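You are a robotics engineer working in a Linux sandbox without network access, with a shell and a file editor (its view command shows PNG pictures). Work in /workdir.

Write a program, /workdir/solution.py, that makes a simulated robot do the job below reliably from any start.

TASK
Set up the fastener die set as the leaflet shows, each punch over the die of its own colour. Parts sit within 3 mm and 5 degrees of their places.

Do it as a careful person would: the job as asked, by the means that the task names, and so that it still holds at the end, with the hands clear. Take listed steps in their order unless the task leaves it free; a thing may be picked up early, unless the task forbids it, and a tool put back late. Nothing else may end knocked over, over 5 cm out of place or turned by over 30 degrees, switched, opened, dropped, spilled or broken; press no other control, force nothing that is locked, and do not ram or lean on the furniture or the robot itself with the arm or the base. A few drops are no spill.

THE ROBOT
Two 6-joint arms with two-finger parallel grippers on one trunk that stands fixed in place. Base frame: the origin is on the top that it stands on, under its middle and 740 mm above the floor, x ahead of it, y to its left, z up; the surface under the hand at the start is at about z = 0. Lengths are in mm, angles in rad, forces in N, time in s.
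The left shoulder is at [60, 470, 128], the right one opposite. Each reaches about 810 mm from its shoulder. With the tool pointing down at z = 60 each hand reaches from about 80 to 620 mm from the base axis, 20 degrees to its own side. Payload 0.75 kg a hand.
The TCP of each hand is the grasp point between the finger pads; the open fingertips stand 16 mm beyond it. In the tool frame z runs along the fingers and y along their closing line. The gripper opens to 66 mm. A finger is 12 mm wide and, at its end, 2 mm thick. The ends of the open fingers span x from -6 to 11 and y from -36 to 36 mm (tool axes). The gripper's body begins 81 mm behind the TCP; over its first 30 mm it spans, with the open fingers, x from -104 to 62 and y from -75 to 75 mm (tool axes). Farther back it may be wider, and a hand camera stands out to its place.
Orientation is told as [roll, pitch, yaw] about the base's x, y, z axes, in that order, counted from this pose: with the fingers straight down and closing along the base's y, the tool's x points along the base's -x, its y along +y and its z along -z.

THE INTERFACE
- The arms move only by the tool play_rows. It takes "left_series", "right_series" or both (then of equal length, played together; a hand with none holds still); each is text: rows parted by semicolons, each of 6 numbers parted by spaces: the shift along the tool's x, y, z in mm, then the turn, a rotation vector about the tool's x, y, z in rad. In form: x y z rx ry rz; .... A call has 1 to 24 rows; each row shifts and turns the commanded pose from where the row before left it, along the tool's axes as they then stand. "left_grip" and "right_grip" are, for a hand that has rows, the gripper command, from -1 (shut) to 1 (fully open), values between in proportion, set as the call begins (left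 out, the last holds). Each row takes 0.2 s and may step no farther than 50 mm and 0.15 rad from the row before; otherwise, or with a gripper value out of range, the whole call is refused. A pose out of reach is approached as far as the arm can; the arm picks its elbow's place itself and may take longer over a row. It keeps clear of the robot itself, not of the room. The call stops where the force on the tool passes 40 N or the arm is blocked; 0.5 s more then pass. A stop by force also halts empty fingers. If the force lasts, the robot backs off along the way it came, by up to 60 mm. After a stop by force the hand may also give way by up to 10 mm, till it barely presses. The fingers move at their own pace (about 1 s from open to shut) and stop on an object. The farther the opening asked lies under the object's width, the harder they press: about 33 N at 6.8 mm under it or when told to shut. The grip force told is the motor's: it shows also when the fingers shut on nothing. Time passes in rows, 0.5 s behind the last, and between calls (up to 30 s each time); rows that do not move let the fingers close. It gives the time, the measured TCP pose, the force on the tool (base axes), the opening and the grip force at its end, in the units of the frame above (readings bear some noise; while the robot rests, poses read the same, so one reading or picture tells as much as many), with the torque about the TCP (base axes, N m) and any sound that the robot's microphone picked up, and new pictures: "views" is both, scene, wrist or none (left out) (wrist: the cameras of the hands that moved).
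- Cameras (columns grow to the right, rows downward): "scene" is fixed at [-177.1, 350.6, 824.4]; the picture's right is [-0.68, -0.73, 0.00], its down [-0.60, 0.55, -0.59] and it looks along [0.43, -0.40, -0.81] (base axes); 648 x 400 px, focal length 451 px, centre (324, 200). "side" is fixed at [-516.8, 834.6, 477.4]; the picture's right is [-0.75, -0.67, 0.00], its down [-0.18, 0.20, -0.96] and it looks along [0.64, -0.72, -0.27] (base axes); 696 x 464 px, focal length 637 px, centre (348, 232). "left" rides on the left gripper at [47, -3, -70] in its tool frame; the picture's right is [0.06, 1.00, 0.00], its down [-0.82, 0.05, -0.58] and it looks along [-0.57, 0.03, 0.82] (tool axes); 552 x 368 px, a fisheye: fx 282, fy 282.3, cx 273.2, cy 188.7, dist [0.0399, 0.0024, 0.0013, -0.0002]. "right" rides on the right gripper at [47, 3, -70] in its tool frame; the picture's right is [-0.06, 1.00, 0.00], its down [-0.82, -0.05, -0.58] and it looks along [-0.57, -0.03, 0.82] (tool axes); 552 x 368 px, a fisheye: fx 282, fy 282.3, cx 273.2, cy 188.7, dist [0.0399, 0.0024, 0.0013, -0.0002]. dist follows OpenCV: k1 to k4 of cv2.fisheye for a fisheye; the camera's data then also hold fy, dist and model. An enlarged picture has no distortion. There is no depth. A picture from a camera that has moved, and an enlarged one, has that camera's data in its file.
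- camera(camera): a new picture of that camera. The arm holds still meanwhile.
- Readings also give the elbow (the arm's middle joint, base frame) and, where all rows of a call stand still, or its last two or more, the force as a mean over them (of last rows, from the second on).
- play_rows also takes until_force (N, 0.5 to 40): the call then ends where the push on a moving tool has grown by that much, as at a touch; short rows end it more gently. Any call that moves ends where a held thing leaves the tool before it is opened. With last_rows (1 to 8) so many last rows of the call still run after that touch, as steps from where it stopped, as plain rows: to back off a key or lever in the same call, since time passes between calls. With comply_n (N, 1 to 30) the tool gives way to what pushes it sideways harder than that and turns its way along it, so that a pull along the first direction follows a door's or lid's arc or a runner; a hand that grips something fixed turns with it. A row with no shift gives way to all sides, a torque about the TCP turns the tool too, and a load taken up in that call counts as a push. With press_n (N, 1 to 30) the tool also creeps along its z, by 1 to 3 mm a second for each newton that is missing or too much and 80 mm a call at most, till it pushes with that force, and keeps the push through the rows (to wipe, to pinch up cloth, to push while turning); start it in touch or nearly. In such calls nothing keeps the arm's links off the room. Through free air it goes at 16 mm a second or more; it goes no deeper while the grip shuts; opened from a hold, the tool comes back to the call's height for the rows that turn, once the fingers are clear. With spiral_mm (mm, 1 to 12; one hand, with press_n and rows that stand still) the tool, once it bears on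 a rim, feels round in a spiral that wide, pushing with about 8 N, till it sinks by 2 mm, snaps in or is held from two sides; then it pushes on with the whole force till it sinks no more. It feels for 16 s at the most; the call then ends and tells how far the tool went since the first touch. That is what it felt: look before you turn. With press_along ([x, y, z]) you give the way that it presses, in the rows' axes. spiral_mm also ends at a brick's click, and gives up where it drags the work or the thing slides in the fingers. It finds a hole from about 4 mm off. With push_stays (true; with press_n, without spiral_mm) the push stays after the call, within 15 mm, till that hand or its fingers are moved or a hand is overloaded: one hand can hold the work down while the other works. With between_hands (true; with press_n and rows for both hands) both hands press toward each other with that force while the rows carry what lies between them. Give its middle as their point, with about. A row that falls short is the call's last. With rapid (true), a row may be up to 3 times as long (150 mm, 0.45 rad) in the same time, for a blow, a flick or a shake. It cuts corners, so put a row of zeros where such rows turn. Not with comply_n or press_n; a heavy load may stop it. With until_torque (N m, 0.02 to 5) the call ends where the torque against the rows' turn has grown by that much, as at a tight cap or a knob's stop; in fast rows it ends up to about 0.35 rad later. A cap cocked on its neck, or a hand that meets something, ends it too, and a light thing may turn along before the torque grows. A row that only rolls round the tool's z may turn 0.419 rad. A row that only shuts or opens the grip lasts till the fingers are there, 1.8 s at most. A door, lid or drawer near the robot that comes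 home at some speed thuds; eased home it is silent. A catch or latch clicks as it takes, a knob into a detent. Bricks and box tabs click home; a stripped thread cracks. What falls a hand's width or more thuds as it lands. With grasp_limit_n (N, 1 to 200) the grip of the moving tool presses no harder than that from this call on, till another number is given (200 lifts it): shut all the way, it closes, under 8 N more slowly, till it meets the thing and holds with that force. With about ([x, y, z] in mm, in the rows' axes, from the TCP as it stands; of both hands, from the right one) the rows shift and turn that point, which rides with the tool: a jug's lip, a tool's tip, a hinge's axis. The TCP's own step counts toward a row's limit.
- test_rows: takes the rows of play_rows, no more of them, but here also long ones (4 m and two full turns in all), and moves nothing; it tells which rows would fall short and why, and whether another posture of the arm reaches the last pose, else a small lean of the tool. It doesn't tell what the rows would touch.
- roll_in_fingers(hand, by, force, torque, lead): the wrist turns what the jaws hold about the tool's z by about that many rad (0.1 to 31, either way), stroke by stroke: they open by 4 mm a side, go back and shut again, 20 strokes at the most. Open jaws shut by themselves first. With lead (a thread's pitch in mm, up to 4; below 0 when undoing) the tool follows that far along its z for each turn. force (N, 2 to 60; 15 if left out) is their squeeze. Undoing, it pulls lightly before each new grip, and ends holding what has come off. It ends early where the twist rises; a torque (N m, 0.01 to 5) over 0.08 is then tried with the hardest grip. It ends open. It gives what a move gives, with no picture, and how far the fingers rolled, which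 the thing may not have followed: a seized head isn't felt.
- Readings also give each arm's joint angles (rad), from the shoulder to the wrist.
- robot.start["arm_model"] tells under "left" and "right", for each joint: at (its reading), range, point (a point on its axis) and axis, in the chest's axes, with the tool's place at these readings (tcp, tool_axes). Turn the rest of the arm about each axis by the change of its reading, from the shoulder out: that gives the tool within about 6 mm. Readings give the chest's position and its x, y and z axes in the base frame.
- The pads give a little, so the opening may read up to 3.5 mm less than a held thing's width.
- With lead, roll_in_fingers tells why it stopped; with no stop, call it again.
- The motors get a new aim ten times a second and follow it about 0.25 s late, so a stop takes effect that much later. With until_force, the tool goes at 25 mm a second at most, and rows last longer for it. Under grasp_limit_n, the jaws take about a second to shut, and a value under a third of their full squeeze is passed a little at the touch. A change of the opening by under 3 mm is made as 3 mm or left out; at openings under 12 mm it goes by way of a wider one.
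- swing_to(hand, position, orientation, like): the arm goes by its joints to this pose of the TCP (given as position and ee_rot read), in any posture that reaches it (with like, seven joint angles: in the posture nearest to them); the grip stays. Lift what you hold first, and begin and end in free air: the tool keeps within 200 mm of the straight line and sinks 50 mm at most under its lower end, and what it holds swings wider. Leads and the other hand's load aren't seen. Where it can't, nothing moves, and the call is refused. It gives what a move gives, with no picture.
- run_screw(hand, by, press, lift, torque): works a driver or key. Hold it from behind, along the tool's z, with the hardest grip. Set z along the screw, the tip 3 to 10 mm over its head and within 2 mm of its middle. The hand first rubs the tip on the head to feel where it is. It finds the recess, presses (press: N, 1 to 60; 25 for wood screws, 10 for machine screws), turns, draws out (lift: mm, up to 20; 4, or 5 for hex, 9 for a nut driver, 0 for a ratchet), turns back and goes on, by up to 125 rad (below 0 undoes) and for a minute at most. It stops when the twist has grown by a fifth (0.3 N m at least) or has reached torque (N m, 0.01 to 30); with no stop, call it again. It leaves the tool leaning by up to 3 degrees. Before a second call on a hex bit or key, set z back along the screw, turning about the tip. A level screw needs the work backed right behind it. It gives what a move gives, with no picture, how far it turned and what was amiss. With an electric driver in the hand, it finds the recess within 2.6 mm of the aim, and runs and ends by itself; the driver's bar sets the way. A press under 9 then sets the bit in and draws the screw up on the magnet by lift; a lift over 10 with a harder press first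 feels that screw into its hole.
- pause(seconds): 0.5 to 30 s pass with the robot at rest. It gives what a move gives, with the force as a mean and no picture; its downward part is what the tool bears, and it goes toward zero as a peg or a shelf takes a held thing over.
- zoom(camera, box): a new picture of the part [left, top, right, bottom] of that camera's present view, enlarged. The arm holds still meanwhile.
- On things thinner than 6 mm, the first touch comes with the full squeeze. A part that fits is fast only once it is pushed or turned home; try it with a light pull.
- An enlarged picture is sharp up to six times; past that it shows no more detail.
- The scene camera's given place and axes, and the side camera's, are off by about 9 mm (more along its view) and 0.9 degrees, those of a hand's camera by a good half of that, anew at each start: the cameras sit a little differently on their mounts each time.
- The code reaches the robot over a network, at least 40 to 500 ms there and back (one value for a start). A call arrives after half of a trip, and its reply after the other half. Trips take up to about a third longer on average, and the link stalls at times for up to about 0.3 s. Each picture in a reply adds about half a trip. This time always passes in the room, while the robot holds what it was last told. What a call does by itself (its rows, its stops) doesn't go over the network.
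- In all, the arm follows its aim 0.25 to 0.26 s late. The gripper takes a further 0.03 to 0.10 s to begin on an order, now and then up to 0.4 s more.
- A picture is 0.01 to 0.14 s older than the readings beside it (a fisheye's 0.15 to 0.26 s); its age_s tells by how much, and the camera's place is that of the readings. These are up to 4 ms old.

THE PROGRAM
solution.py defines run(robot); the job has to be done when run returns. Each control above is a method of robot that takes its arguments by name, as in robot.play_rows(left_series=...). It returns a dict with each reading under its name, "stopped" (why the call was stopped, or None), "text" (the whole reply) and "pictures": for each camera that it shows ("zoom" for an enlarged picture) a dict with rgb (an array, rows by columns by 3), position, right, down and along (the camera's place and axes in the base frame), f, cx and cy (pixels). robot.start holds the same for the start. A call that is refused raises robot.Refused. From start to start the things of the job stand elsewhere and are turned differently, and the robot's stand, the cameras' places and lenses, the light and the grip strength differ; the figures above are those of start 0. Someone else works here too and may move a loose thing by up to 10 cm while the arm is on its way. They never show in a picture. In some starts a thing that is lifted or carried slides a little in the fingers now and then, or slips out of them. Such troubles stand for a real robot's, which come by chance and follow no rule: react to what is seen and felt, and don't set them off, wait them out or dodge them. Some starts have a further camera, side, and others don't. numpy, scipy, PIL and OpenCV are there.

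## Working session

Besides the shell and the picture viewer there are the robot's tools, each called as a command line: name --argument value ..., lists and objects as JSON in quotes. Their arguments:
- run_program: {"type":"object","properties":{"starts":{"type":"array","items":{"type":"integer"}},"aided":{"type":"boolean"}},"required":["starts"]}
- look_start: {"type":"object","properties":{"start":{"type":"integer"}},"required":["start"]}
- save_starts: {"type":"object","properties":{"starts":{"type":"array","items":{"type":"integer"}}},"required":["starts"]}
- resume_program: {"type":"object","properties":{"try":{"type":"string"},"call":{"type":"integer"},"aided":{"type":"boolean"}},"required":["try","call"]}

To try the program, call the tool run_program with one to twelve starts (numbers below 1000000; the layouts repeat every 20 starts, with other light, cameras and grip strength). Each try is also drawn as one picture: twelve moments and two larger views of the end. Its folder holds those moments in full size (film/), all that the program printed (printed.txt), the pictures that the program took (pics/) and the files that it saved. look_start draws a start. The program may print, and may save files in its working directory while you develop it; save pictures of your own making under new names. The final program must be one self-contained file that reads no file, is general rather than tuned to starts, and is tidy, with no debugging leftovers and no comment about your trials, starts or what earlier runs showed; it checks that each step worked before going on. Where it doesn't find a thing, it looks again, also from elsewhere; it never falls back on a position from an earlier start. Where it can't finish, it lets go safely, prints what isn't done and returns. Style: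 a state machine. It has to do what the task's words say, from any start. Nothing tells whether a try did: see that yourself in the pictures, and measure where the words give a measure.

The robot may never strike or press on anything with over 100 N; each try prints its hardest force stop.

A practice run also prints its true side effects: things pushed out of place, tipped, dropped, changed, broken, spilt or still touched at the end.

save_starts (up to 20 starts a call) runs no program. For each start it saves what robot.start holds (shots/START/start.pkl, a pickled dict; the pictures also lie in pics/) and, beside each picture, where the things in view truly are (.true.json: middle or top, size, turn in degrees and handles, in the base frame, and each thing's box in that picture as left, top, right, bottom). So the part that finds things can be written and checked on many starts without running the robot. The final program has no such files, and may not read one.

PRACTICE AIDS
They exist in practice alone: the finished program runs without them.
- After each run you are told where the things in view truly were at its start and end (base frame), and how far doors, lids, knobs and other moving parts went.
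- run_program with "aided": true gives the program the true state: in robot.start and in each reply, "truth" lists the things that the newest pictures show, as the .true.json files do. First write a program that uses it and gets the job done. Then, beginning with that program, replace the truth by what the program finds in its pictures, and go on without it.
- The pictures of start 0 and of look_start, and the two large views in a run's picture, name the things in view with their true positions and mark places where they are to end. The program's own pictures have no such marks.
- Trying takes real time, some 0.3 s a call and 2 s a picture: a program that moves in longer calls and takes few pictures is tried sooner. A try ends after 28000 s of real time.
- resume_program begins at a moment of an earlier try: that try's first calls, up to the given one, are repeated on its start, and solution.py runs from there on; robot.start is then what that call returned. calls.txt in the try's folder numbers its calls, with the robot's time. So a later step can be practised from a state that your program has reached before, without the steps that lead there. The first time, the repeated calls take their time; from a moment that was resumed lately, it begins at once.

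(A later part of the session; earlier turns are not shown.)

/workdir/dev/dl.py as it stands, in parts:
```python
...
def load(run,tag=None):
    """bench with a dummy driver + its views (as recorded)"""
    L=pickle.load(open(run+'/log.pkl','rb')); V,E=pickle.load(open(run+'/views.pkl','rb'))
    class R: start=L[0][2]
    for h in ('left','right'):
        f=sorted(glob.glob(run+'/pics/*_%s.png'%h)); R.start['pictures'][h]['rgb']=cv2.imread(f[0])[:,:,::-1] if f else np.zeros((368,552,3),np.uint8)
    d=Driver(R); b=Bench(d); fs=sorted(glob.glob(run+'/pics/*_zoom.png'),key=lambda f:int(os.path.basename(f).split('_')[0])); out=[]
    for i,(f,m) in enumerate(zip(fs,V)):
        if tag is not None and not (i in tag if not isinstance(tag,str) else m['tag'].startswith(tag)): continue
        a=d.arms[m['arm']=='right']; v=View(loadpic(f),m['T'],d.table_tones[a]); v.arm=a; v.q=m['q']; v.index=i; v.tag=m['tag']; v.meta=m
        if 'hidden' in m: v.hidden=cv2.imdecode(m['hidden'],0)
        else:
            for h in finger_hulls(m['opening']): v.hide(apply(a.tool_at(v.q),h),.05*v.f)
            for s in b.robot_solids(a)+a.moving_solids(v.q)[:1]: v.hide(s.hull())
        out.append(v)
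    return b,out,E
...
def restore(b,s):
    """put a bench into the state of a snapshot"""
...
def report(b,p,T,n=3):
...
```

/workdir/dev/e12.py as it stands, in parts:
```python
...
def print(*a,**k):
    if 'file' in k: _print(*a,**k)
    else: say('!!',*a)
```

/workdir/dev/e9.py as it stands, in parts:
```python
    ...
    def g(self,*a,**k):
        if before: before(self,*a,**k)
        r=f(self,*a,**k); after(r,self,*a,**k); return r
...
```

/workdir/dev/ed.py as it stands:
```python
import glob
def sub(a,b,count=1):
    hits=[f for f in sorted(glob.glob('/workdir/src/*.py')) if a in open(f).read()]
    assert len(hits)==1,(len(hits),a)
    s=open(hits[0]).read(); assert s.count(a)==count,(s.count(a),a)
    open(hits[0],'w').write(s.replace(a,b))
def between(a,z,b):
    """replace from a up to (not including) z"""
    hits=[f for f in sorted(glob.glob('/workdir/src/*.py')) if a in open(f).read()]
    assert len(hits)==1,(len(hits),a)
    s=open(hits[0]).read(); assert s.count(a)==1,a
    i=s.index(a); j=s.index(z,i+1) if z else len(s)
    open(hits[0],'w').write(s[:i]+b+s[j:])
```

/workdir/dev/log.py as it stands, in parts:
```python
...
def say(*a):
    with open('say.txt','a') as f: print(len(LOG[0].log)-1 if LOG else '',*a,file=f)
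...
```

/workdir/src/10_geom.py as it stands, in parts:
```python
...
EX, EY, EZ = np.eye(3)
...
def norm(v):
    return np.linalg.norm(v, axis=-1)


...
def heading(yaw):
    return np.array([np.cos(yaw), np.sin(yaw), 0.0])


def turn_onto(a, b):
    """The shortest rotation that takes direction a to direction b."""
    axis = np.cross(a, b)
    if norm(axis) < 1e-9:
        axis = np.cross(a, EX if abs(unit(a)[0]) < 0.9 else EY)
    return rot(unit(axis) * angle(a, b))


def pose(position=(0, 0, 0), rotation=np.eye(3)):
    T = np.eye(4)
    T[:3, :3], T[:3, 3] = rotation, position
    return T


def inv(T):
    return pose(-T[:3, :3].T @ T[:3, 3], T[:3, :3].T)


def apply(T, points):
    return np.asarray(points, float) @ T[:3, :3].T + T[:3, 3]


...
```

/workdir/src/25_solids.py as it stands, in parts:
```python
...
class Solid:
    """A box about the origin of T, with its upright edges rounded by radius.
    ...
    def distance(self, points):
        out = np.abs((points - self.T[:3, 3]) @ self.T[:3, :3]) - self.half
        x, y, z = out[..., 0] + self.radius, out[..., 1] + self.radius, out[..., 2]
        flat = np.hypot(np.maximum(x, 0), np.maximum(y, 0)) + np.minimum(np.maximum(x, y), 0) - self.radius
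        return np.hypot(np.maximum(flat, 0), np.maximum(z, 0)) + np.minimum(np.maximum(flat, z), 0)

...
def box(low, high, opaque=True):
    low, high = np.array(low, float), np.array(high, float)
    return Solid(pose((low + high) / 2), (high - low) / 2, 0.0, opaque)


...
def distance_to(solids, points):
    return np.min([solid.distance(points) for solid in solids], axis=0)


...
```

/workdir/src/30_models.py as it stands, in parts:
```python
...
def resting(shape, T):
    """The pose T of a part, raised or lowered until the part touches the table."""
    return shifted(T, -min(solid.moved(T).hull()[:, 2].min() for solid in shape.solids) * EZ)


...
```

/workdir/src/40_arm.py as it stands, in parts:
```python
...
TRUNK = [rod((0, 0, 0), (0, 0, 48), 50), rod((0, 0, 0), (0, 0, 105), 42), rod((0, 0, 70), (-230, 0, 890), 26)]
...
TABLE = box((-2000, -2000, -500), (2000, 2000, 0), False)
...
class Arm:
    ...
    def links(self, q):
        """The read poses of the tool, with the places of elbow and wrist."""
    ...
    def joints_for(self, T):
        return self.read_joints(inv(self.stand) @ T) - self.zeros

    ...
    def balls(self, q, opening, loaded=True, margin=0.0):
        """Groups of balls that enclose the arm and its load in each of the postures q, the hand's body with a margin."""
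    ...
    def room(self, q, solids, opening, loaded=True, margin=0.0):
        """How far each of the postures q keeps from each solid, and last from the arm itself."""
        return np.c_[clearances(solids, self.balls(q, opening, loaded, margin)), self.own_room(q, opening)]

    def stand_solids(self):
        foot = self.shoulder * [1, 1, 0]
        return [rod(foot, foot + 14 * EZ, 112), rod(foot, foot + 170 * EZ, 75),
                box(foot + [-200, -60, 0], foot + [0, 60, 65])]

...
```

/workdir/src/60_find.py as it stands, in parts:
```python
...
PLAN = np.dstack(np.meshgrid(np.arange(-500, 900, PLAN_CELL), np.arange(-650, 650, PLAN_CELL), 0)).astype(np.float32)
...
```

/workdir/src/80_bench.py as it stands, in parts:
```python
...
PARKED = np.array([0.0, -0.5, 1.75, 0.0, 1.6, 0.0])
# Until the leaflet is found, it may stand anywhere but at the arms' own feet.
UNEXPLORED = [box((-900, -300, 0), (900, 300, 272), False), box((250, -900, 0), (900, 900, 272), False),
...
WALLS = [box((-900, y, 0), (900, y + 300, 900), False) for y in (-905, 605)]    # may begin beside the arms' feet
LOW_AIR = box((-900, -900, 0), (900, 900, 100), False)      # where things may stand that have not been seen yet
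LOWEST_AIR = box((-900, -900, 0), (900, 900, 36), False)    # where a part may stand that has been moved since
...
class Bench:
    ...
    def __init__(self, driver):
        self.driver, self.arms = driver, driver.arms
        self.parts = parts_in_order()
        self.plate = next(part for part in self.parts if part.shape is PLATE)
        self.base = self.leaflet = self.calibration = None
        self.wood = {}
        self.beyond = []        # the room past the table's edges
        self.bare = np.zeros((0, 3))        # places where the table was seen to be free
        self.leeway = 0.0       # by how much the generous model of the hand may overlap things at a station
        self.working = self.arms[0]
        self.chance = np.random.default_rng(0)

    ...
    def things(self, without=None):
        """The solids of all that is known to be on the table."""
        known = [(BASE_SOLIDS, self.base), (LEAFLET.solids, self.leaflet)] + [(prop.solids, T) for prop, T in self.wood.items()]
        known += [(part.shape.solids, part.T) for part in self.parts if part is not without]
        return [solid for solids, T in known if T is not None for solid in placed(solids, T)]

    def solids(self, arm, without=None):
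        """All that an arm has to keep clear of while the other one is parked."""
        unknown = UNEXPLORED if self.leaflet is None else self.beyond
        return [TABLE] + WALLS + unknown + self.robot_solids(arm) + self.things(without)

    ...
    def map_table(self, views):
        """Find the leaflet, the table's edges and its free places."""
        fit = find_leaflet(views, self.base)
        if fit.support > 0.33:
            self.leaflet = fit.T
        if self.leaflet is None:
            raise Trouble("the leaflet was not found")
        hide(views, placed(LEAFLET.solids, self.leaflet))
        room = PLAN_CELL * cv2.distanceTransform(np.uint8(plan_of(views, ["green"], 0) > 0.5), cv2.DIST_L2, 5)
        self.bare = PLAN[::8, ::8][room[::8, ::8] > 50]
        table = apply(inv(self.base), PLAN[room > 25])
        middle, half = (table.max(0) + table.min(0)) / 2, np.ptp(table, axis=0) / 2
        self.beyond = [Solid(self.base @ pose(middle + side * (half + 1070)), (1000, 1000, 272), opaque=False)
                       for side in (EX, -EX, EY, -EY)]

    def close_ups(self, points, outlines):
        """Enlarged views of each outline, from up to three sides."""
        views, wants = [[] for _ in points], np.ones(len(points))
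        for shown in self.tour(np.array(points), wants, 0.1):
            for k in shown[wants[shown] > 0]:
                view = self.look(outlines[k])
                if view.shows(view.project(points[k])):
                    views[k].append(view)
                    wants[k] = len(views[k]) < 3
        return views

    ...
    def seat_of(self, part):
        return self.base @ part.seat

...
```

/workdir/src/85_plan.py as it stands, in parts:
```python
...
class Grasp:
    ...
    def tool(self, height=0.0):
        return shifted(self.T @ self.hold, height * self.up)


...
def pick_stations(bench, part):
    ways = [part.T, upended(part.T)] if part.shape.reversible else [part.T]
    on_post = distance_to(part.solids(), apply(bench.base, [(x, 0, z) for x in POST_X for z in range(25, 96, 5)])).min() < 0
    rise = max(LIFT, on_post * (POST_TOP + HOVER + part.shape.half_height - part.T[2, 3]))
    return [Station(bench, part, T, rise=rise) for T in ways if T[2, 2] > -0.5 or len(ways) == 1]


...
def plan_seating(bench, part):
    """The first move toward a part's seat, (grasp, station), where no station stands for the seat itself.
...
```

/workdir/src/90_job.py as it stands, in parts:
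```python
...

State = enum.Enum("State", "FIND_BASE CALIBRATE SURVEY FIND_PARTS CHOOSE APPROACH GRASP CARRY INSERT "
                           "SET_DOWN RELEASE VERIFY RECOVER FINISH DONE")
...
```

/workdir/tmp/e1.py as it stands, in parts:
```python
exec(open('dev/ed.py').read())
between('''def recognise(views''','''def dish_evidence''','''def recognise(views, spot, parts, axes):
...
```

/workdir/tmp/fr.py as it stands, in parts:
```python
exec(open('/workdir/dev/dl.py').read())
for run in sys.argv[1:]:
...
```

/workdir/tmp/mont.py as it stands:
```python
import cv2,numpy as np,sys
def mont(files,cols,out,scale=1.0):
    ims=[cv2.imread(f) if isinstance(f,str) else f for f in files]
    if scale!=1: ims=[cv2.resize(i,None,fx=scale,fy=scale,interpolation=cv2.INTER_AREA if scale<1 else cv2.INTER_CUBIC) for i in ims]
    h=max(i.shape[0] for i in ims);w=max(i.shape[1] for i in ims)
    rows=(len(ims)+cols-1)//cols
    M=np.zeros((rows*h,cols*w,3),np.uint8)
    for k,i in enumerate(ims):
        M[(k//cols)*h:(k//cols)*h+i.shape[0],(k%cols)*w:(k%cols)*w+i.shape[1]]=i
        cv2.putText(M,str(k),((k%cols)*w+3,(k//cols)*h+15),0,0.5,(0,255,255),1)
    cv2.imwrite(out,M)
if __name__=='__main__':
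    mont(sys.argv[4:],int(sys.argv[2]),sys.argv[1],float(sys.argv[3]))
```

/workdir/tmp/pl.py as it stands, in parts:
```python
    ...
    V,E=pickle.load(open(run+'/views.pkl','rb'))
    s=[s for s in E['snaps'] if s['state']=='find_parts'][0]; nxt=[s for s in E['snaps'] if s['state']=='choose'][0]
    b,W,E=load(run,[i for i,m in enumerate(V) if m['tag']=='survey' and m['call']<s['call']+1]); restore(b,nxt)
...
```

View /workdir/tmp/v.png

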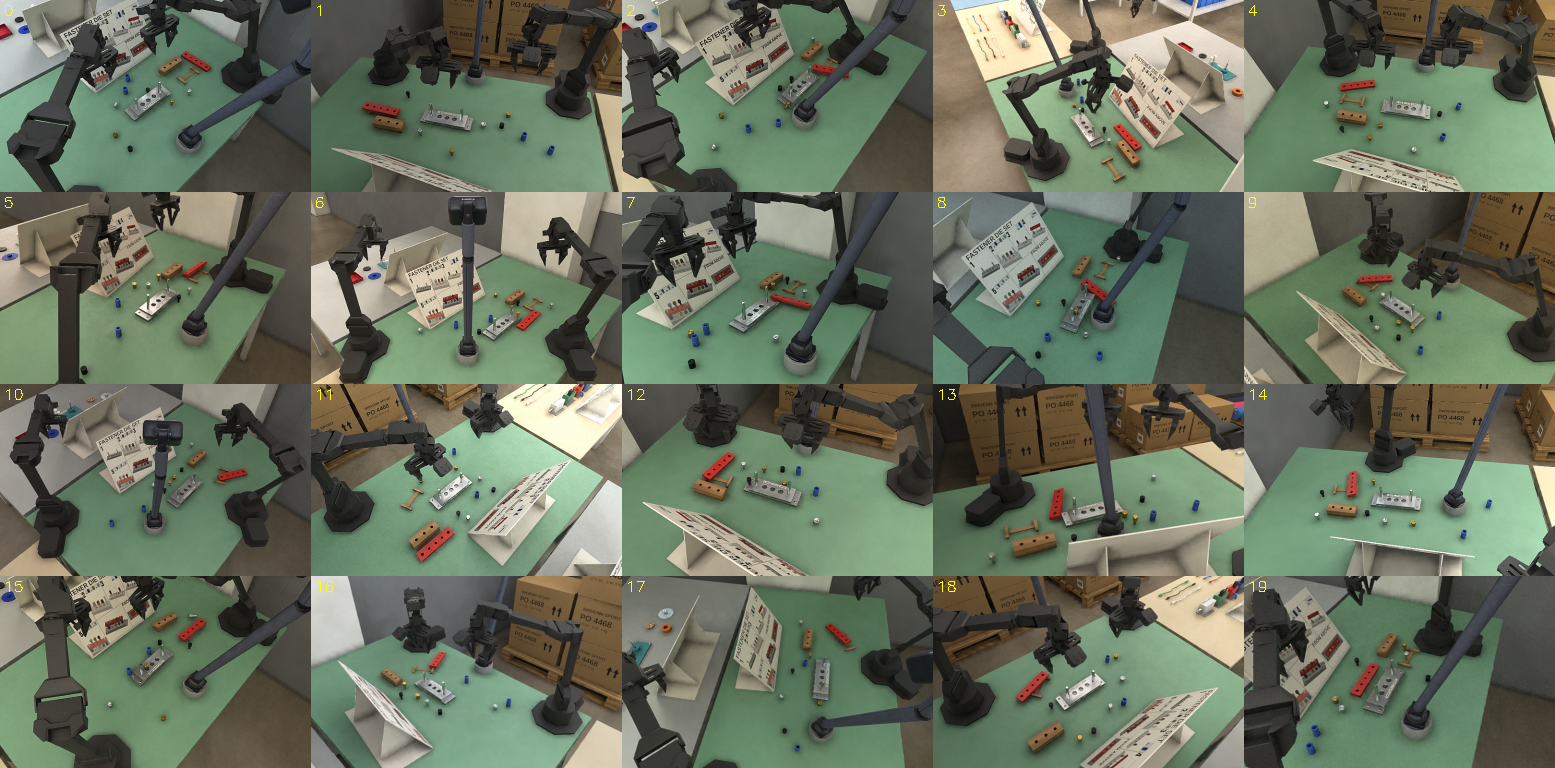

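```bash
cd /workdir && python - <<'E'
exec(open('/workdir/dev/dl.py').read())
b,V,E=load('runs/022_start337',[]); restore(b,[s for s in E['snaps'] if s['state']=='choose'][-1]); p=b.plate; print(p.T); report(b,p,p.T)
for r in sorted(glob.glob('runs/019*')+glob.glob('runs/02*')+glob.glob('runs/016*')):
    b,V,E=load(r,[]); restore(b,E['snaps'][-1]); B=inv(b.base)
    print(r[-3:],'%4d'%np.degrees(np.arctan2(b.base[1,0],b.base[0,0])),[int(s.distance(b.base[:3,3])) for s in b.beyond],*[apply(B,a.shoulder)[:2].round() for a in b.arms])
E
```

```text
[[  -0.99   -0.12   -0.04  335.3 ]
 [   0.13   -0.93   -0.33 -506.45]
 [   0.     -0.34    0.94   12.95]
 [   0.      0.      0.      1.  ]]
right 4 25 [-0.34 -0.2   2.65  0.75  0.35  2.38] slack -0.00 -0.1 [900. 150. 450.]
right 4 20 [-0.33 -0.18  2.59  0.57  0.44  2.57] slack 0.06 -1.8 [900. 150. 450.]
right 4 15 [-0.32 -0.14  2.52  0.45  0.54  2.69] slack 0.13 -3.3 [900. 150. 450.]
306  -44 [698, 695, 1086, 408] [-541.  376.] [ 113. -299.]
308  -89 [709, 692, 534, 403] [-480.  -54.] [460. -54.]
311  -90 [660, 693, 535, 411] [-530. -253.] [ 410. -245.]
312  -89 [663, 695, 532, 408] [-530. -250.] [ 410. -255.]
313  135 [699, 696, 540, 409] [ 276. -237.] [-382.  433.]
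301  -90 [659, 693, 532, 409] [-529. -250.] [ 411. -248.]
304  -89 [664, 694, 534, 410] [-531. -248.] [ 409. -255.]
305  -89 [661, 693, 533, 407] [-529. -145.] [ 411. -146.]
307  -89 [612, 690, 530, 412] [-579. -207.] [ 361. -208.]
308  -89 [709, 693, 533, 403] [-481.  -53.] [459. -54.]
309  -90 [658, 692, 532, 410] [-532. -254.] [ 408. -253.]
310  -44 [701, 693, 535, 411] [-546.  368.] [ 113. -303.]
314  -45 [698, 693, 541, 409] [-547.  367.] [ 118. -298.]
316  -89 [663, 692, 528, 411] [-528. -247.] [ 412. -249.]
328  -89 [710, 692, 534, 403] [-480.  -53.] [460. -54.]
317  -44 [678, 700, 1074, 409] [-545.  371.] [ 119. -295.]
318  -90 [660, 694, 533, 416] [-529. -252.] [ 411. -252.]
319  -89 [608, 694, 534, 408] [-582. -100.] [ 358. -101.]
320  -90 [711, 693, 533, 413] [-478. -201.] [ 462. -200.]
323  -44 [697, 699, 535, 408] [-597.  418.] [  67. -247.]
329  -90 [658, 692, 535, 417] [-532. -253.] [ 408. -252.]
337  -44 [699, 695, 535, 410] [-545.  371.] [ 118. -295.]
339  -90 [609, 692, 535, 407] [-581. -101.] [ 359. -100.]
```

```bash
cd /workdir && python - <<'E'
exec(open('dev/ed.py').read())
between("# Until the leaflet is found","LOW_AIR =",'''# Until the table is mapped, the leaflet may stand anywhere but at the arms' feet, and walls may begin beside those.
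UNEXPLORED = [box((-900, -300, 0), (900, 300, 272), False), box((250, -900, 0), (900, 900, 272), False),
              box((-900, -900, 0), (-150, 900, 272), False),
              box((-900, -905, 0), (900, -605, 900), False), box((-900, 605, 0), (900, 905, 900), False)]
''')
sub("[TABLE] + WALLS + unknown","[TABLE] + unknown")
between("        table = apply(inv(self.base), PLAN[room > 25])","    def close_ups(",'''        _, patches, sizes, _ = cv2.connectedComponentsWithStats(np.uint8(room > 25))
        table = apply(inv(self.base), PLAN[(room > 25) & (sizes[patches, cv2.CC_STAT_AREA] > 2000)])
        feet = apply(inv(self.base), [arm.shoulder for arm in self.arms])
        edges = [(side, (table @ side).max() + 70, 272) for side in (EY, -EY)]
        ends = [(side, max((table @ side).max() - 45, (feet @ side).max() + 135), 900) for side in (EX, -EX)]
        self.beyond = [Solid(self.base @ pose(side * (start + 1500)), (1500, 1500, height), opaque=False)
                       for side, start, height in edges + ends]

''')
sub("# the room past the table's edges","# the room past the table's edges, with walls at its ends")
E
cat > tmp/w.py <<'E'
exec(open('dev/dl.py').read())
for run in sys.argv[1:]:
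    V,E=pickle.load(open(run+'/views.pkl','rb'))
    s=[s for s in E['snaps'] if s['state']=='find_parts'][0]
    b,W,E=load(run,[i for i,m in enumerate(V) if m['tag']=='survey' and m['call']<s['call']+1]); restore(b,s); b.map_table(W)
    print(run[-3:],[int(s.distance(b.base[:3,3])) for s in b.beyond],[int(min(s.distance(a.shoulder) for s in b.beyond[2:])) for a in b.arms],[a.room(PARKED[None],b.beyond,66)[0,:4].min().round() for a in b.arms])
    if '337' in run:
        by=b.beyond; restore(b,[s for s in E['snaps'] if s['state']=='choose'][-1]); b.beyond=by; report(b,b.plate,b.plate.T); g,st=plan_seating(b,b.plate); print(g and g.arm.joints_for(g.tool()),st)
E
python tmp/w.py runs/022_start337 runs/021_start317 runs/016_start306 runs/016_start313 runs/020_start328 runs/022_start323 runs/022_start339
```

```text
337 [536, 409, 584, 679] [134, 466] [np.float64(10.0), np.float64(25.0)]
right 4 0 [-0.29 -0.01  2.33  0.27  0.83  2.87] slack 0.18 7.3 [2000. 2000.  250.]
right 3 0 [-0.29  0.01  2.3   0.27  0.84 -0.27] slack 0.35 7.3 [2000. 2000.  250.]
right 3 -5 [-0.3  -0.04  2.37  0.31  0.74 -0.31] slack 0.28 7.0 [2000. 2000.  250.]
[-0.29  0.01  2.3   0.27  0.84 -0.27] None
317 [535, 411, 583, 679] [135, 464] [np.float64(10.0), np.float64(25.0)]
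306 [539, 407, 583, 676] [134, 469] [np.float64(9.0), np.float64(25.0)]
313 [540, 409, 584, 580] [307, 198] [np.float64(25.0), np.float64(-53.0)]
328 [532, 403, 595, 615] [134, 135] [np.float64(25.0), np.float64(25.0)]
323 [535, 408, 582, 731] [135, 515] [np.float64(9.0), np.float64(25.0)]
339 [534, 407, 493, 716] [134, 135] [np.float64(25.0), np.float64(25.0)]
```

```bash
cd /workdir && python - <<'E'
exec(open('dev/ed.py').read())
sub('''        feet = apply(inv(self.base), [arm.shoulder for arm in self.arms])
''','''        arms = apply(inv(self.base), [point for arm in self.arms for point in (arm.shoulder, *arm.links(PARKED)[1:])])
''')
sub("max((table @ side).max() - 45, (feet @ side).max() + 135)","max((table @ side).max(), (arms @ side).max() + 135)")
E
python tmp/w.py runs/021_start317 runs/016_start313 runs/020_start328 | cut -c1-120; awk '$1>230 && $1<670' runs/022_start337/say.txt | grep 'recog\|==' | grep -v '(0.0, None' | cut -c1-100; sed -n 1,12p runs/022_start337/say.txt | head -0; grep found runs/022_start337/say.txt | head -1 | cut -c200-340
```

```text
317 [535, 411, 628, 744] [199, 509] [np.float64(25.0), np.float64(25.0)]
313 [540, 409, 629, 654] [352, 272] [np.float64(25.0), np.float64(20.0)]
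328 [532, 403, 640, 622] [142, 180] [np.float64(25.0), np.float64(25.0)]
234 == RECOVER snap die t=381 cpu=28
238 == SURVEY  t=387 cpu=28
264 == FIND_PARTS  t=420 cpu=29
283   recog [93, 95, 97] [285. -22.  20.] 2 (0.6, None)
283   recog [93, 95, 97] [285. -22.  20.] 191 (0.61, None)
385   recog [107, 118, 137] [ 315. -165.   20.] 2 (0.9, None)
385   recog [107, 118, 137] [ 315. -165.   20.] 191 (0.9, None)
512 == SURVEY  t=698 cpu=312
601 == FIND_PARTS  t=861 cpu=319
669   recog [306, 318, 328] [ 80. 128.  20.] 2 (0.79, 'rivet die')
669   recog [319, 329, 332] [ -8. 128.  20.] 2 (0.87, 'left spring')
669   recog [307, 313, 320] [285. -25.  20.] 2 (0.61, 'rivet punch')
669   recog [308, 321, 324] [ 90. -80.  20.] 2 (0.81, 'eyelet die')
669   recog [309, 314, 325] [ 305. -165.   20.] 2 (0.82, 'right spring')
669   recog [310, 315, 326] [ 318. -212.   20.] 2 (0.8, 'eyelet punch')
669   recog [316, 330, 331] [ 522. -318.   20.] 2 (0.79, 'snap punch')
669   recog [307, 313, 320] [285. -25.  20.] 191 (0.61, 'rivet punch')
669   recog [311, 317, 322] [302. -80.  20.] 191 (0.69, 'snap die')
669 == CHOOSE  t=954 cpu=342
669 == APPROACH snap die t=954 cpu=351
7 snap punch [ 524. -316.   19.] 0 eyelet punch [ 318. -212.   19.] 0 rivet punch [296. -81.  19.] 0 ['punch holder', 'plate rest']
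```

```bash
cd /workdir; cat > tmp/mv.py <<'E'
exec(open('dev/dl.py').read())
RUNS={int(r[-3:])%20:r for r in sorted(glob.glob('runs/01[2-69]_*')+glob.glob('runs/02*')) if os.path.exists(r+'/views.pkl') and 'FIND_BASE' in open(r+'/say.txt').read()}
def fresh(run):
    fn='tmp/beyond_%s.pkl'%run[5:]
    V,E=pickle.load(open(run+'/views.pkl','rb')); s=[s for s in E['snaps'] if s['state']=='find_parts'][0]
    if not os.path.exists(fn):
        b,W,E=load(run,[i for i,m in enumerate(V) if m['tag']=='survey' and m['call']<s['call']+1]); restore(b,s); b.map_table(W); pickle.dump([(x.T,x.half) for x in b.beyond],open(fn,'wb'))
    b,W,E=load(run,[]); return b,E,[Solid(T,h,opaque=False) for T,h in pickle.load(open(fn,'rb'))]
if __name__=='__main__' and len(sys.argv)>1:
  rng=np.random.default_rng(int(sys.argv[1]))
  for k in sorted(RUNS)[int(sys.argv[1])%2::2]:
    b,E,by=fresh(RUNS[k]); out=[]
    for trial in range(10):
        restore(b,[s for s in E['snaps'] if s['state']=='choose'][0]); b.beyond=by
        i=5 if trial<5 else rng.choice([0,1,2,3,4,6,7,8]); p=b.parts[i]
        for x in b.parts[:i]: x.T,x.seated=b.seat_of(x),True
        for x in b.parts[i+1:]: x.T=None
        T0=p.T
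        for _ in range(300):
            R=T0[:3,:3]; T=resting(p.shape,pose(T0[:3,3]+rng.uniform(40,100)*heading(rng.uniform(0,7)),turn_onto(R[:,2],EZ)@R))
            pts=np.vstack([s.balls(6)[:,:3] for s in p.solids(T)])
            if distance_to(b.things(p)+TRUNK+[s for a in b.arms for s in a.stand_solids()],pts).min()>3: break
        else: continue
        p.T=T
        for lw in (0,4,8):
            b.leeway=lw; ok=any(np.isfinite(s.least.min()) for s in pick_stations(b,p))
            if ok: break
        out.append(str(lw) if ok else 'X')
        if not ok:
            print('  fail',k,p.name,T[:3,3].round(),'yaw %d'%np.degrees(np.arctan2(T[1,0],T[0,0])),'r',int(min(norm((T[:3,3]-a.shoulder)[:2]) for a in b.arms)),end=' '); report(b,p,T,1)
    print(k,*out,flush=True)
E
(python tmp/mv.py 0 > tmp/mv0.txt 2>&1 &); python tmp/mv.py 1 > tmp/mv1.txt 2>&1; sleep 20; cat tmp/mv0.txt tmp/mv1.txt | cut -c1-170
```

```text
0 0 0 0 0 0 0 0 0 0 0
2 4 0 0 0 0 0 0 0 0 0
  fail 4 punch plate [ 176. -399.    7.] yaw 110 r 135 right 3 -60 [ 1.3   0.3   2.47 -0.48  1.4   2.76] slack 0.18 -16.2 [91. 91. 17.]
4 0 X 0 0 0 0 0 0 0 0
6 0 0 0 0 0 0 0 0 0 0
8 0 0 0 0 0 0 0 0 0 0
  fail 10 punch plate [ 209. -474.    7.] yaw 105 r 149 right 3 45 [-0.59  0.15  2.47  0.36  1.28  0.54] slack 0.18 -4.9 [91. 91. 17.]
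10 X 0 0 0 0 0 0 0 0 0
12 0 0 0 0 0 0 0 0 0 0
14 4 0 0 0 4 0 0 0 0 0
16 0 0 0 0 0 0 0 0 0 0
18 0 0 0 0 0 0 0 0 0 0
1 0 0 0 0 0 0 0 0 0 0
3 0 0 0 0 0 0 0 0 0 0
5 0 0 0 0 4 0 0 0 0 0
7 0 0 0 0 0 0 0 0 0 0
9 0 0 0 0 0 0 0 0 0 0
11 0 0 0 0 0 0 0 0 0 0
13 0 0 0 0 0 0 0 0 0 0
15 0 4 0 0 8 0 0 0 0 0
17 0 0 0 0 0 0 0 0 0 0
19 0 0 0 0 0 0 0 0 0 0
```

```bash
cd /workdir && cat dev/build.py; python dev/build.py; head -12 solution.py; python - <<'E'
import ast,re,collections
s=open('/workdir/solution.py').read(); t=ast.parse(s)
names=[n.name for n in ast.walk(t) if isinstance(n,(ast.FunctionDef,ast.ClassDef))]+[x.id for n in t.body if isinstance(n,ast.Assign) for x in ast.walk(n.targets[0]) if isinstance(x,ast.Name)]
names+=[x.attr for x in ast.walk(t) if isinstance(x,ast.Attribute) and isinstance(x.ctx,ast.Store)]
print('unused',sorted({n for n in names if len(re.findall(r'\b'+n+r'\b',s))<2}))
for f in ast.walk(t):
    if isinstance(f,ast.FunctionDef):
        used={x.id for x in ast.walk(f) if isinstance(x,ast.Name) and isinstance(x.ctx,ast.Load)}
        un=[a.arg for a in f.args.args if a.arg not in used and a.arg!='self']+[x.id for x in ast.walk(f) if isinstance(x,ast.Name) and isinstance(x.ctx,ast.Store) and x.id not in used and x.id!='_']
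        if un: print(f.name,un)
print(collections.Counter(min(len(l)//5*5,140) for l in s.split('\n') if len(l)>120))
E
```

```text
import glob,sys
s=''.join(open(f).read() for f in sorted(glob.glob('/workdir/src/*.py')))
for f in sys.argv[1:]: s+='\n'+open(f).read()
open('/workdir/solution.py','w').write(s.rstrip()+'\n')
compile(s,'solution.py','exec')
import dis,builtins,types
_src=open('/workdir/solution.py').read(); _code=compile(_src,'solution.py','exec'); _g={}; exec(_code,_g)
def _walk(c):
    for i in dis.get_instructions(c):
        if i.opname=='LOAD_GLOBAL' and i.argval not in _g and not hasattr(builtins,i.argval): print('UNDEFINED',i.argval,c.co_name)
    for k in c.co_consts:
        if isinstance(k,types.CodeType): _walk(k)
_walk(_code)
import contextlib
import enum
import functools
import itertools

import cv2
import numpy as np
from scipy.optimize import differential_evolution
from scipy.spatial.transform import Rotation

# ---------------------------------------------------------------- geometry

unused ['approach', 'at_height', 'carry', 'choose', 'recover', 'release', 'set_down', 'verify']
Counter({120: 12, 125: 11, 130: 3})
```

```bash
cd /workdir && awk 'length>120 {print FILENAME":"FNR": "$0}' src/*.py | sed 's/^src\///'
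```

```text
25_solids.py:34:         centres = np.array(list(itertools.product(*(np.linspace(c - h, h - c, n) for h, c, n in zip(self.half, cell, counts)))))
30_models.py:119: REST = Prop("plate rest", [box((-55, -30, 0), (-43, 30, 12)), box((43, -30, 0), (55, 30, 12)), box((-43, -7, 0), (43, 7, 5))])
30_models.py:147:             + [Part(f"{side} spring", SPRING, "blue", x, BASE_TOP, POST_TOP) for side, x in zip(("left", "right"), POST_X)]
30_models.py:149:             + [Part(f"{kind} punch", PUNCH, finishes[kind], x, PLATE_TOP - 23.5, PLATE_TOP) for kind, x in SOCKET_X.items()])
40_arm.py:42:         yield np.array([(x, side * (opening / 2 + y), 15.5 - length) for length, xs, ys in sections for x in xs for y in ys])
40_arm.py:169:         """Groups of balls that enclose the arm and its load in each of the postures q, the hand's body with a margin."""
40_arm.py:185:         rooms += [30 * (np.abs(q[:, None] - np.reshape(self.barred, (-1, 6))) / [0.15, 0.1, 0.1, 0.3, 0.2, 0.5] - 1).max(2)]
50_motion.py:12:     """Postures from a (left out) to b, so close that the tool moves at most step between them and turns in proportion."""
50_motion.py:59:                     route = [arm.q] + shortened([q for a, b in zip(route, route[1:]) for q in np.linspace(a, b, 3, False)] + [goal])
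60_find.py:52: ON_TABLE = np.diag([8, 8, 1, 0.005, 0.005, 0.08])       # how a thing that stands flat may differ from its outline's match
60_find.py:78:     layers = [np.uint8(np.dstack([view.coloured("red"), ~view.coloured("red")]) & (view.hidden == 0)[..., None])[::4, ::4].copy()
60_find.py:101:                 for score, T in match_outline(np.nan_to_num(red), 1 - red, PLATE.solids, 1)), key=lambda match: match[0])
60_find.py:179:     fits = [refine([view], model, guess, spread, blur, T) for _, guess in [(1, T)] + guesses[:6 + 2 * reach] for blur in (0.7, 1.4)]
60_find.py:185:     guesses = [T @ pose(rotation=rot(np.array([roll, pitch, 0]) * DEG)) for roll in range(-90, 90, 9) for pitch in (-3, 3)]
60_find.py:227:             dish = refine([view], lambda eye: shape.rims[norm(shape.rims[:, :2]) < 8], fit.T, shape.spread(T, 0.1, 0.001), 0.3)
80_bench.py:88:         known = [(BASE_SOLIDS, self.base), (LEAFLET.solids, self.leaflet)] + [(prop.solids, T) for prop, T in self.wood.items()]
80_bench.py:155:                 other, fit = sorted((sight_base(view, guess) for guess in (T, half_turned(T))), key=lambda fit: fit.score)
80_bench.py:186:         wants = np.ones(len(TABLE_CELLS)) if around is None else np.exp(-(norm((TABLE_CELLS - around)[:, :2]) / 150) ** 2)
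80_bench.py:220:         """Look for the parts whose place is unknown: in the wide views first, then closely where those show something."""
80_bench.py:235:         self.examine(perches(self.base, 100, [0], 32) + perches(plate.T, 68, [0], 13) * plate.seated + spots[plainest:14])
85_plan.py:27:     """The direction in which the hand leaves a part at T: up between the fingers, and off the arm's foot if that is near."""
85_plan.py:65:         return np.where(lean < 1.35, 0.6 * lean ** 2, np.inf) + 4 * np.abs(tools[:, 2, 1]) + self.care * (unsteady + unclear) + (
85_plan.py:139:     cost, start, end = min((((start.least + end.least).min() + onward[end], start, end) for start in starts for end in onward),
85_plan.py:149:     on_post = distance_to(part.solids(), apply(bench.base, [(x, 0, z) for x in POST_X for z in range(25, 96, 5)])).min() < 0
85_plan.py:172:     moves = [(first_move(starts, [], [stop]), min((stop.least + seat.least).min(), 9)) for stop in stops_for(bench, part, starts)]
90_job.py:151:         station = seat_station(bench, part, self.held) if self.stop is None else Station(bench, part, self.stop.T, self.held)
```

```bash
cd /workdir && ls && wc -l src/*.py solution.py && awk 'length>120 {print FILENAME":"FNR": "$0}' src/*.py && cat dev/build.py && cat dev/ed.py
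```

```text
bak
dev
pics
runs
shots
solution.py
src
start0
tmp
    99 src/10_geom.py
   273 src/20_view.py
    82 src/25_solids.py
   151 src/30_models.py
   243 src/40_arm.py
   228 src/50_motion.py
   231 src/60_find.py
   319 src/80_bench.py
   175 src/85_plan.py
   257 src/90_job.py
  2058 solution.py
  4116 total
src/25_solids.py:34:         centres = np.array(list(itertools.product(*(np.linspace(c - h, h - c, n) for h, c, n in zip(self.half, cell, counts)))))
src/30_models.py:119: REST = Prop("plate rest", [box((-55, -30, 0), (-43, 30, 12)), box((43, -30, 0), (55, 30, 12)), box((-43, -7, 0), (43, 7, 5))])
src/30_models.py:147:             + [Part(f"{side} spring", SPRING, "blue", x, BASE_TOP, POST_TOP) for side, x in zip(("left", "right"), POST_X)]
src/30_models.py:149:             + [Part(f"{kind} punch", PUNCH, finishes[kind], x, PLATE_TOP - 23.5, PLATE_TOP) for kind, x in SOCKET_X.items()])
src/40_arm.py:42:         yield np.array([(x, side * (opening / 2 + y), 15.5 - length) for length, xs, ys in sections for x in xs for y in ys])
src/40_arm.py:169:         """Groups of balls that enclose the arm and its load in each of the postures q, the hand's body with a margin."""
src/40_arm.py:185:         rooms += [30 * (np.abs(q[:, None] - np.reshape(self.barred, (-1, 6))) / [0.15, 0.1, 0.1, 0.3, 0.2, 0.5] - 1).max(2)]
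src/50_motion.py:12:     """Postures from a (left out) to b, so close that the tool moves at most step between them and turns in proportion."""
src/50_motion.py:59:                     route = [arm.q] + shortened([q for a, b in zip(route, route[1:]) for q in np.linspace(a, b, 3, False)] + [goal])
src/60_find.py:52: ON_TABLE = np.diag([8, 8, 1, 0.005, 0.005, 0.08])       # how a thing that stands flat may differ from its outline's match
src/60_find.py:78:     layers = [np.uint8(np.dstack([view.coloured("red"), ~view.coloured("red")]) & (view.hidden == 0)[..., None])[::4, ::4].copy()
src/60_find.py:101:                 for score, T in match_outline(np.nan_to_num(red), 1 - red, PLATE.solids, 1)), key=lambda match: match[0])
src/60_find.py:179:     fits = [refine([view], model, guess, spread, blur, T) for _, guess in [(1, T)] + guesses[:6 + 2 * reach] for blur in (0.7, 1.4)]
src/60_find.py:185:     guesses = [T @ pose(rotation=rot(np.array([roll, pitch, 0]) * DEG)) for roll in range(-90, 90, 9) for pitch in (-3, 3)]
src/60_find.py:227:             dish = refine([view], lambda eye: shape.rims[norm(shape.rims[:, :2]) < 8], fit.T, shape.spread(T, 0.1, 0.001), 0.3)
src/80_bench.py:88:         known = [(BASE_SOLIDS, self.base), (LEAFLET.solids, self.leaflet)] + [(prop.solids, T) for prop, T in self.wood.items()]
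src/80_bench.py:155:                 other, fit = sorted((sight_base(view, guess) for guess in (T, half_turned(T))), key=lambda fit: fit.score)
src/80_bench.py:186:         wants = np.ones(len(TABLE_CELLS)) if around is None else np.exp(-(norm((TABLE_CELLS - around)[:, :2]) / 150) ** 2)
src/80_bench.py:220:         """Look for the parts whose place is unknown: in the wide views first, then closely where those show something."""
src/80_bench.py:235:         self.examine(perches(self.base, 100, [0], 32) + perches(plate.T, 68, [0], 13) * plate.seated + spots[plainest:14])
src/85_plan.py:27:     """The direction in which the hand leaves a part at T: up between the fingers, and off the arm's foot if that is near."""
src/85_plan.py:65:         return np.where(lean < 1.35, 0.6 * lean ** 2, np.inf) + 4 * np.abs(tools[:, 2, 1]) + self.care * (unsteady + unclear) + (
src/85_plan.py:139:     cost, start, end = min((((start.least + end.least).min() + onward[end], start, end) for start in starts for end in onward),
src/85_plan.py:149:     on_post = distance_to(part.solids(), apply(bench.base, [(x, 0, z) for x in POST_X for z in range(25, 96, 5)])).min() < 0
src/85_plan.py:172:     moves = [(first_move(starts, [], [stop]), min((stop.least + seat.least).min(), 9)) for stop in stops_for(bench, part, starts)]
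src/90_job.py:151:         station = seat_station(bench, part, self.held) if self.stop is None else Station(bench, part, self.stop.T, self.held)
import glob,sys
s=''.join(open(f).read() for f in sorted(glob.glob('/workdir/src/*.py')))
for f in sys.argv[1:]: s+='\n'+open(f).read()
open('/workdir/solution.py','w').write(s.rstrip()+'\n')
compile(s,'solution.py','exec')
import dis,builtins,types
_src=open('/workdir/solution.py').read(); _code=compile(_src,'solution.py','exec'); _g={}; exec(_code,_g)
def _walk(c):
    for i in dis.get_instructions(c):
        if i.opname=='LOAD_GLOBAL' and i.argval not in _g and not hasattr(builtins,i.argval): print('UNDEFINED',i.argval,c.co_name)
    for k in c.co_consts:
        if isinstance(k,types.CodeType): _walk(k)
_walk(_code)
import glob
def sub(a,b,count=1):
    hits=[f for f in sorted(glob.glob('/workdir/src/*.py')) if a in open(f).read()]
    assert len(hits)==1,(len(hits),a)
    s=open(hits[0]).read(); assert s.count(a)==count,(s.count(a),a)
    open(hits[0],'w').write(s.replace(a,b))
def between(a,z,b):
    """replace from a up to (not including) z"""
    hits=[f for f in sorted(glob.glob('/workdir/src/*.py')) if a in open(f).read()]
    assert len(hits)==1,(len(hits),a)
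    s=open(hits[0]).read(); assert s.count(a)==1,a
    i=s.index(a); j=s.index(z,i+1) if z else len(s)
    open(hits[0],'w').write(s[:i]+b+s[j:])
```

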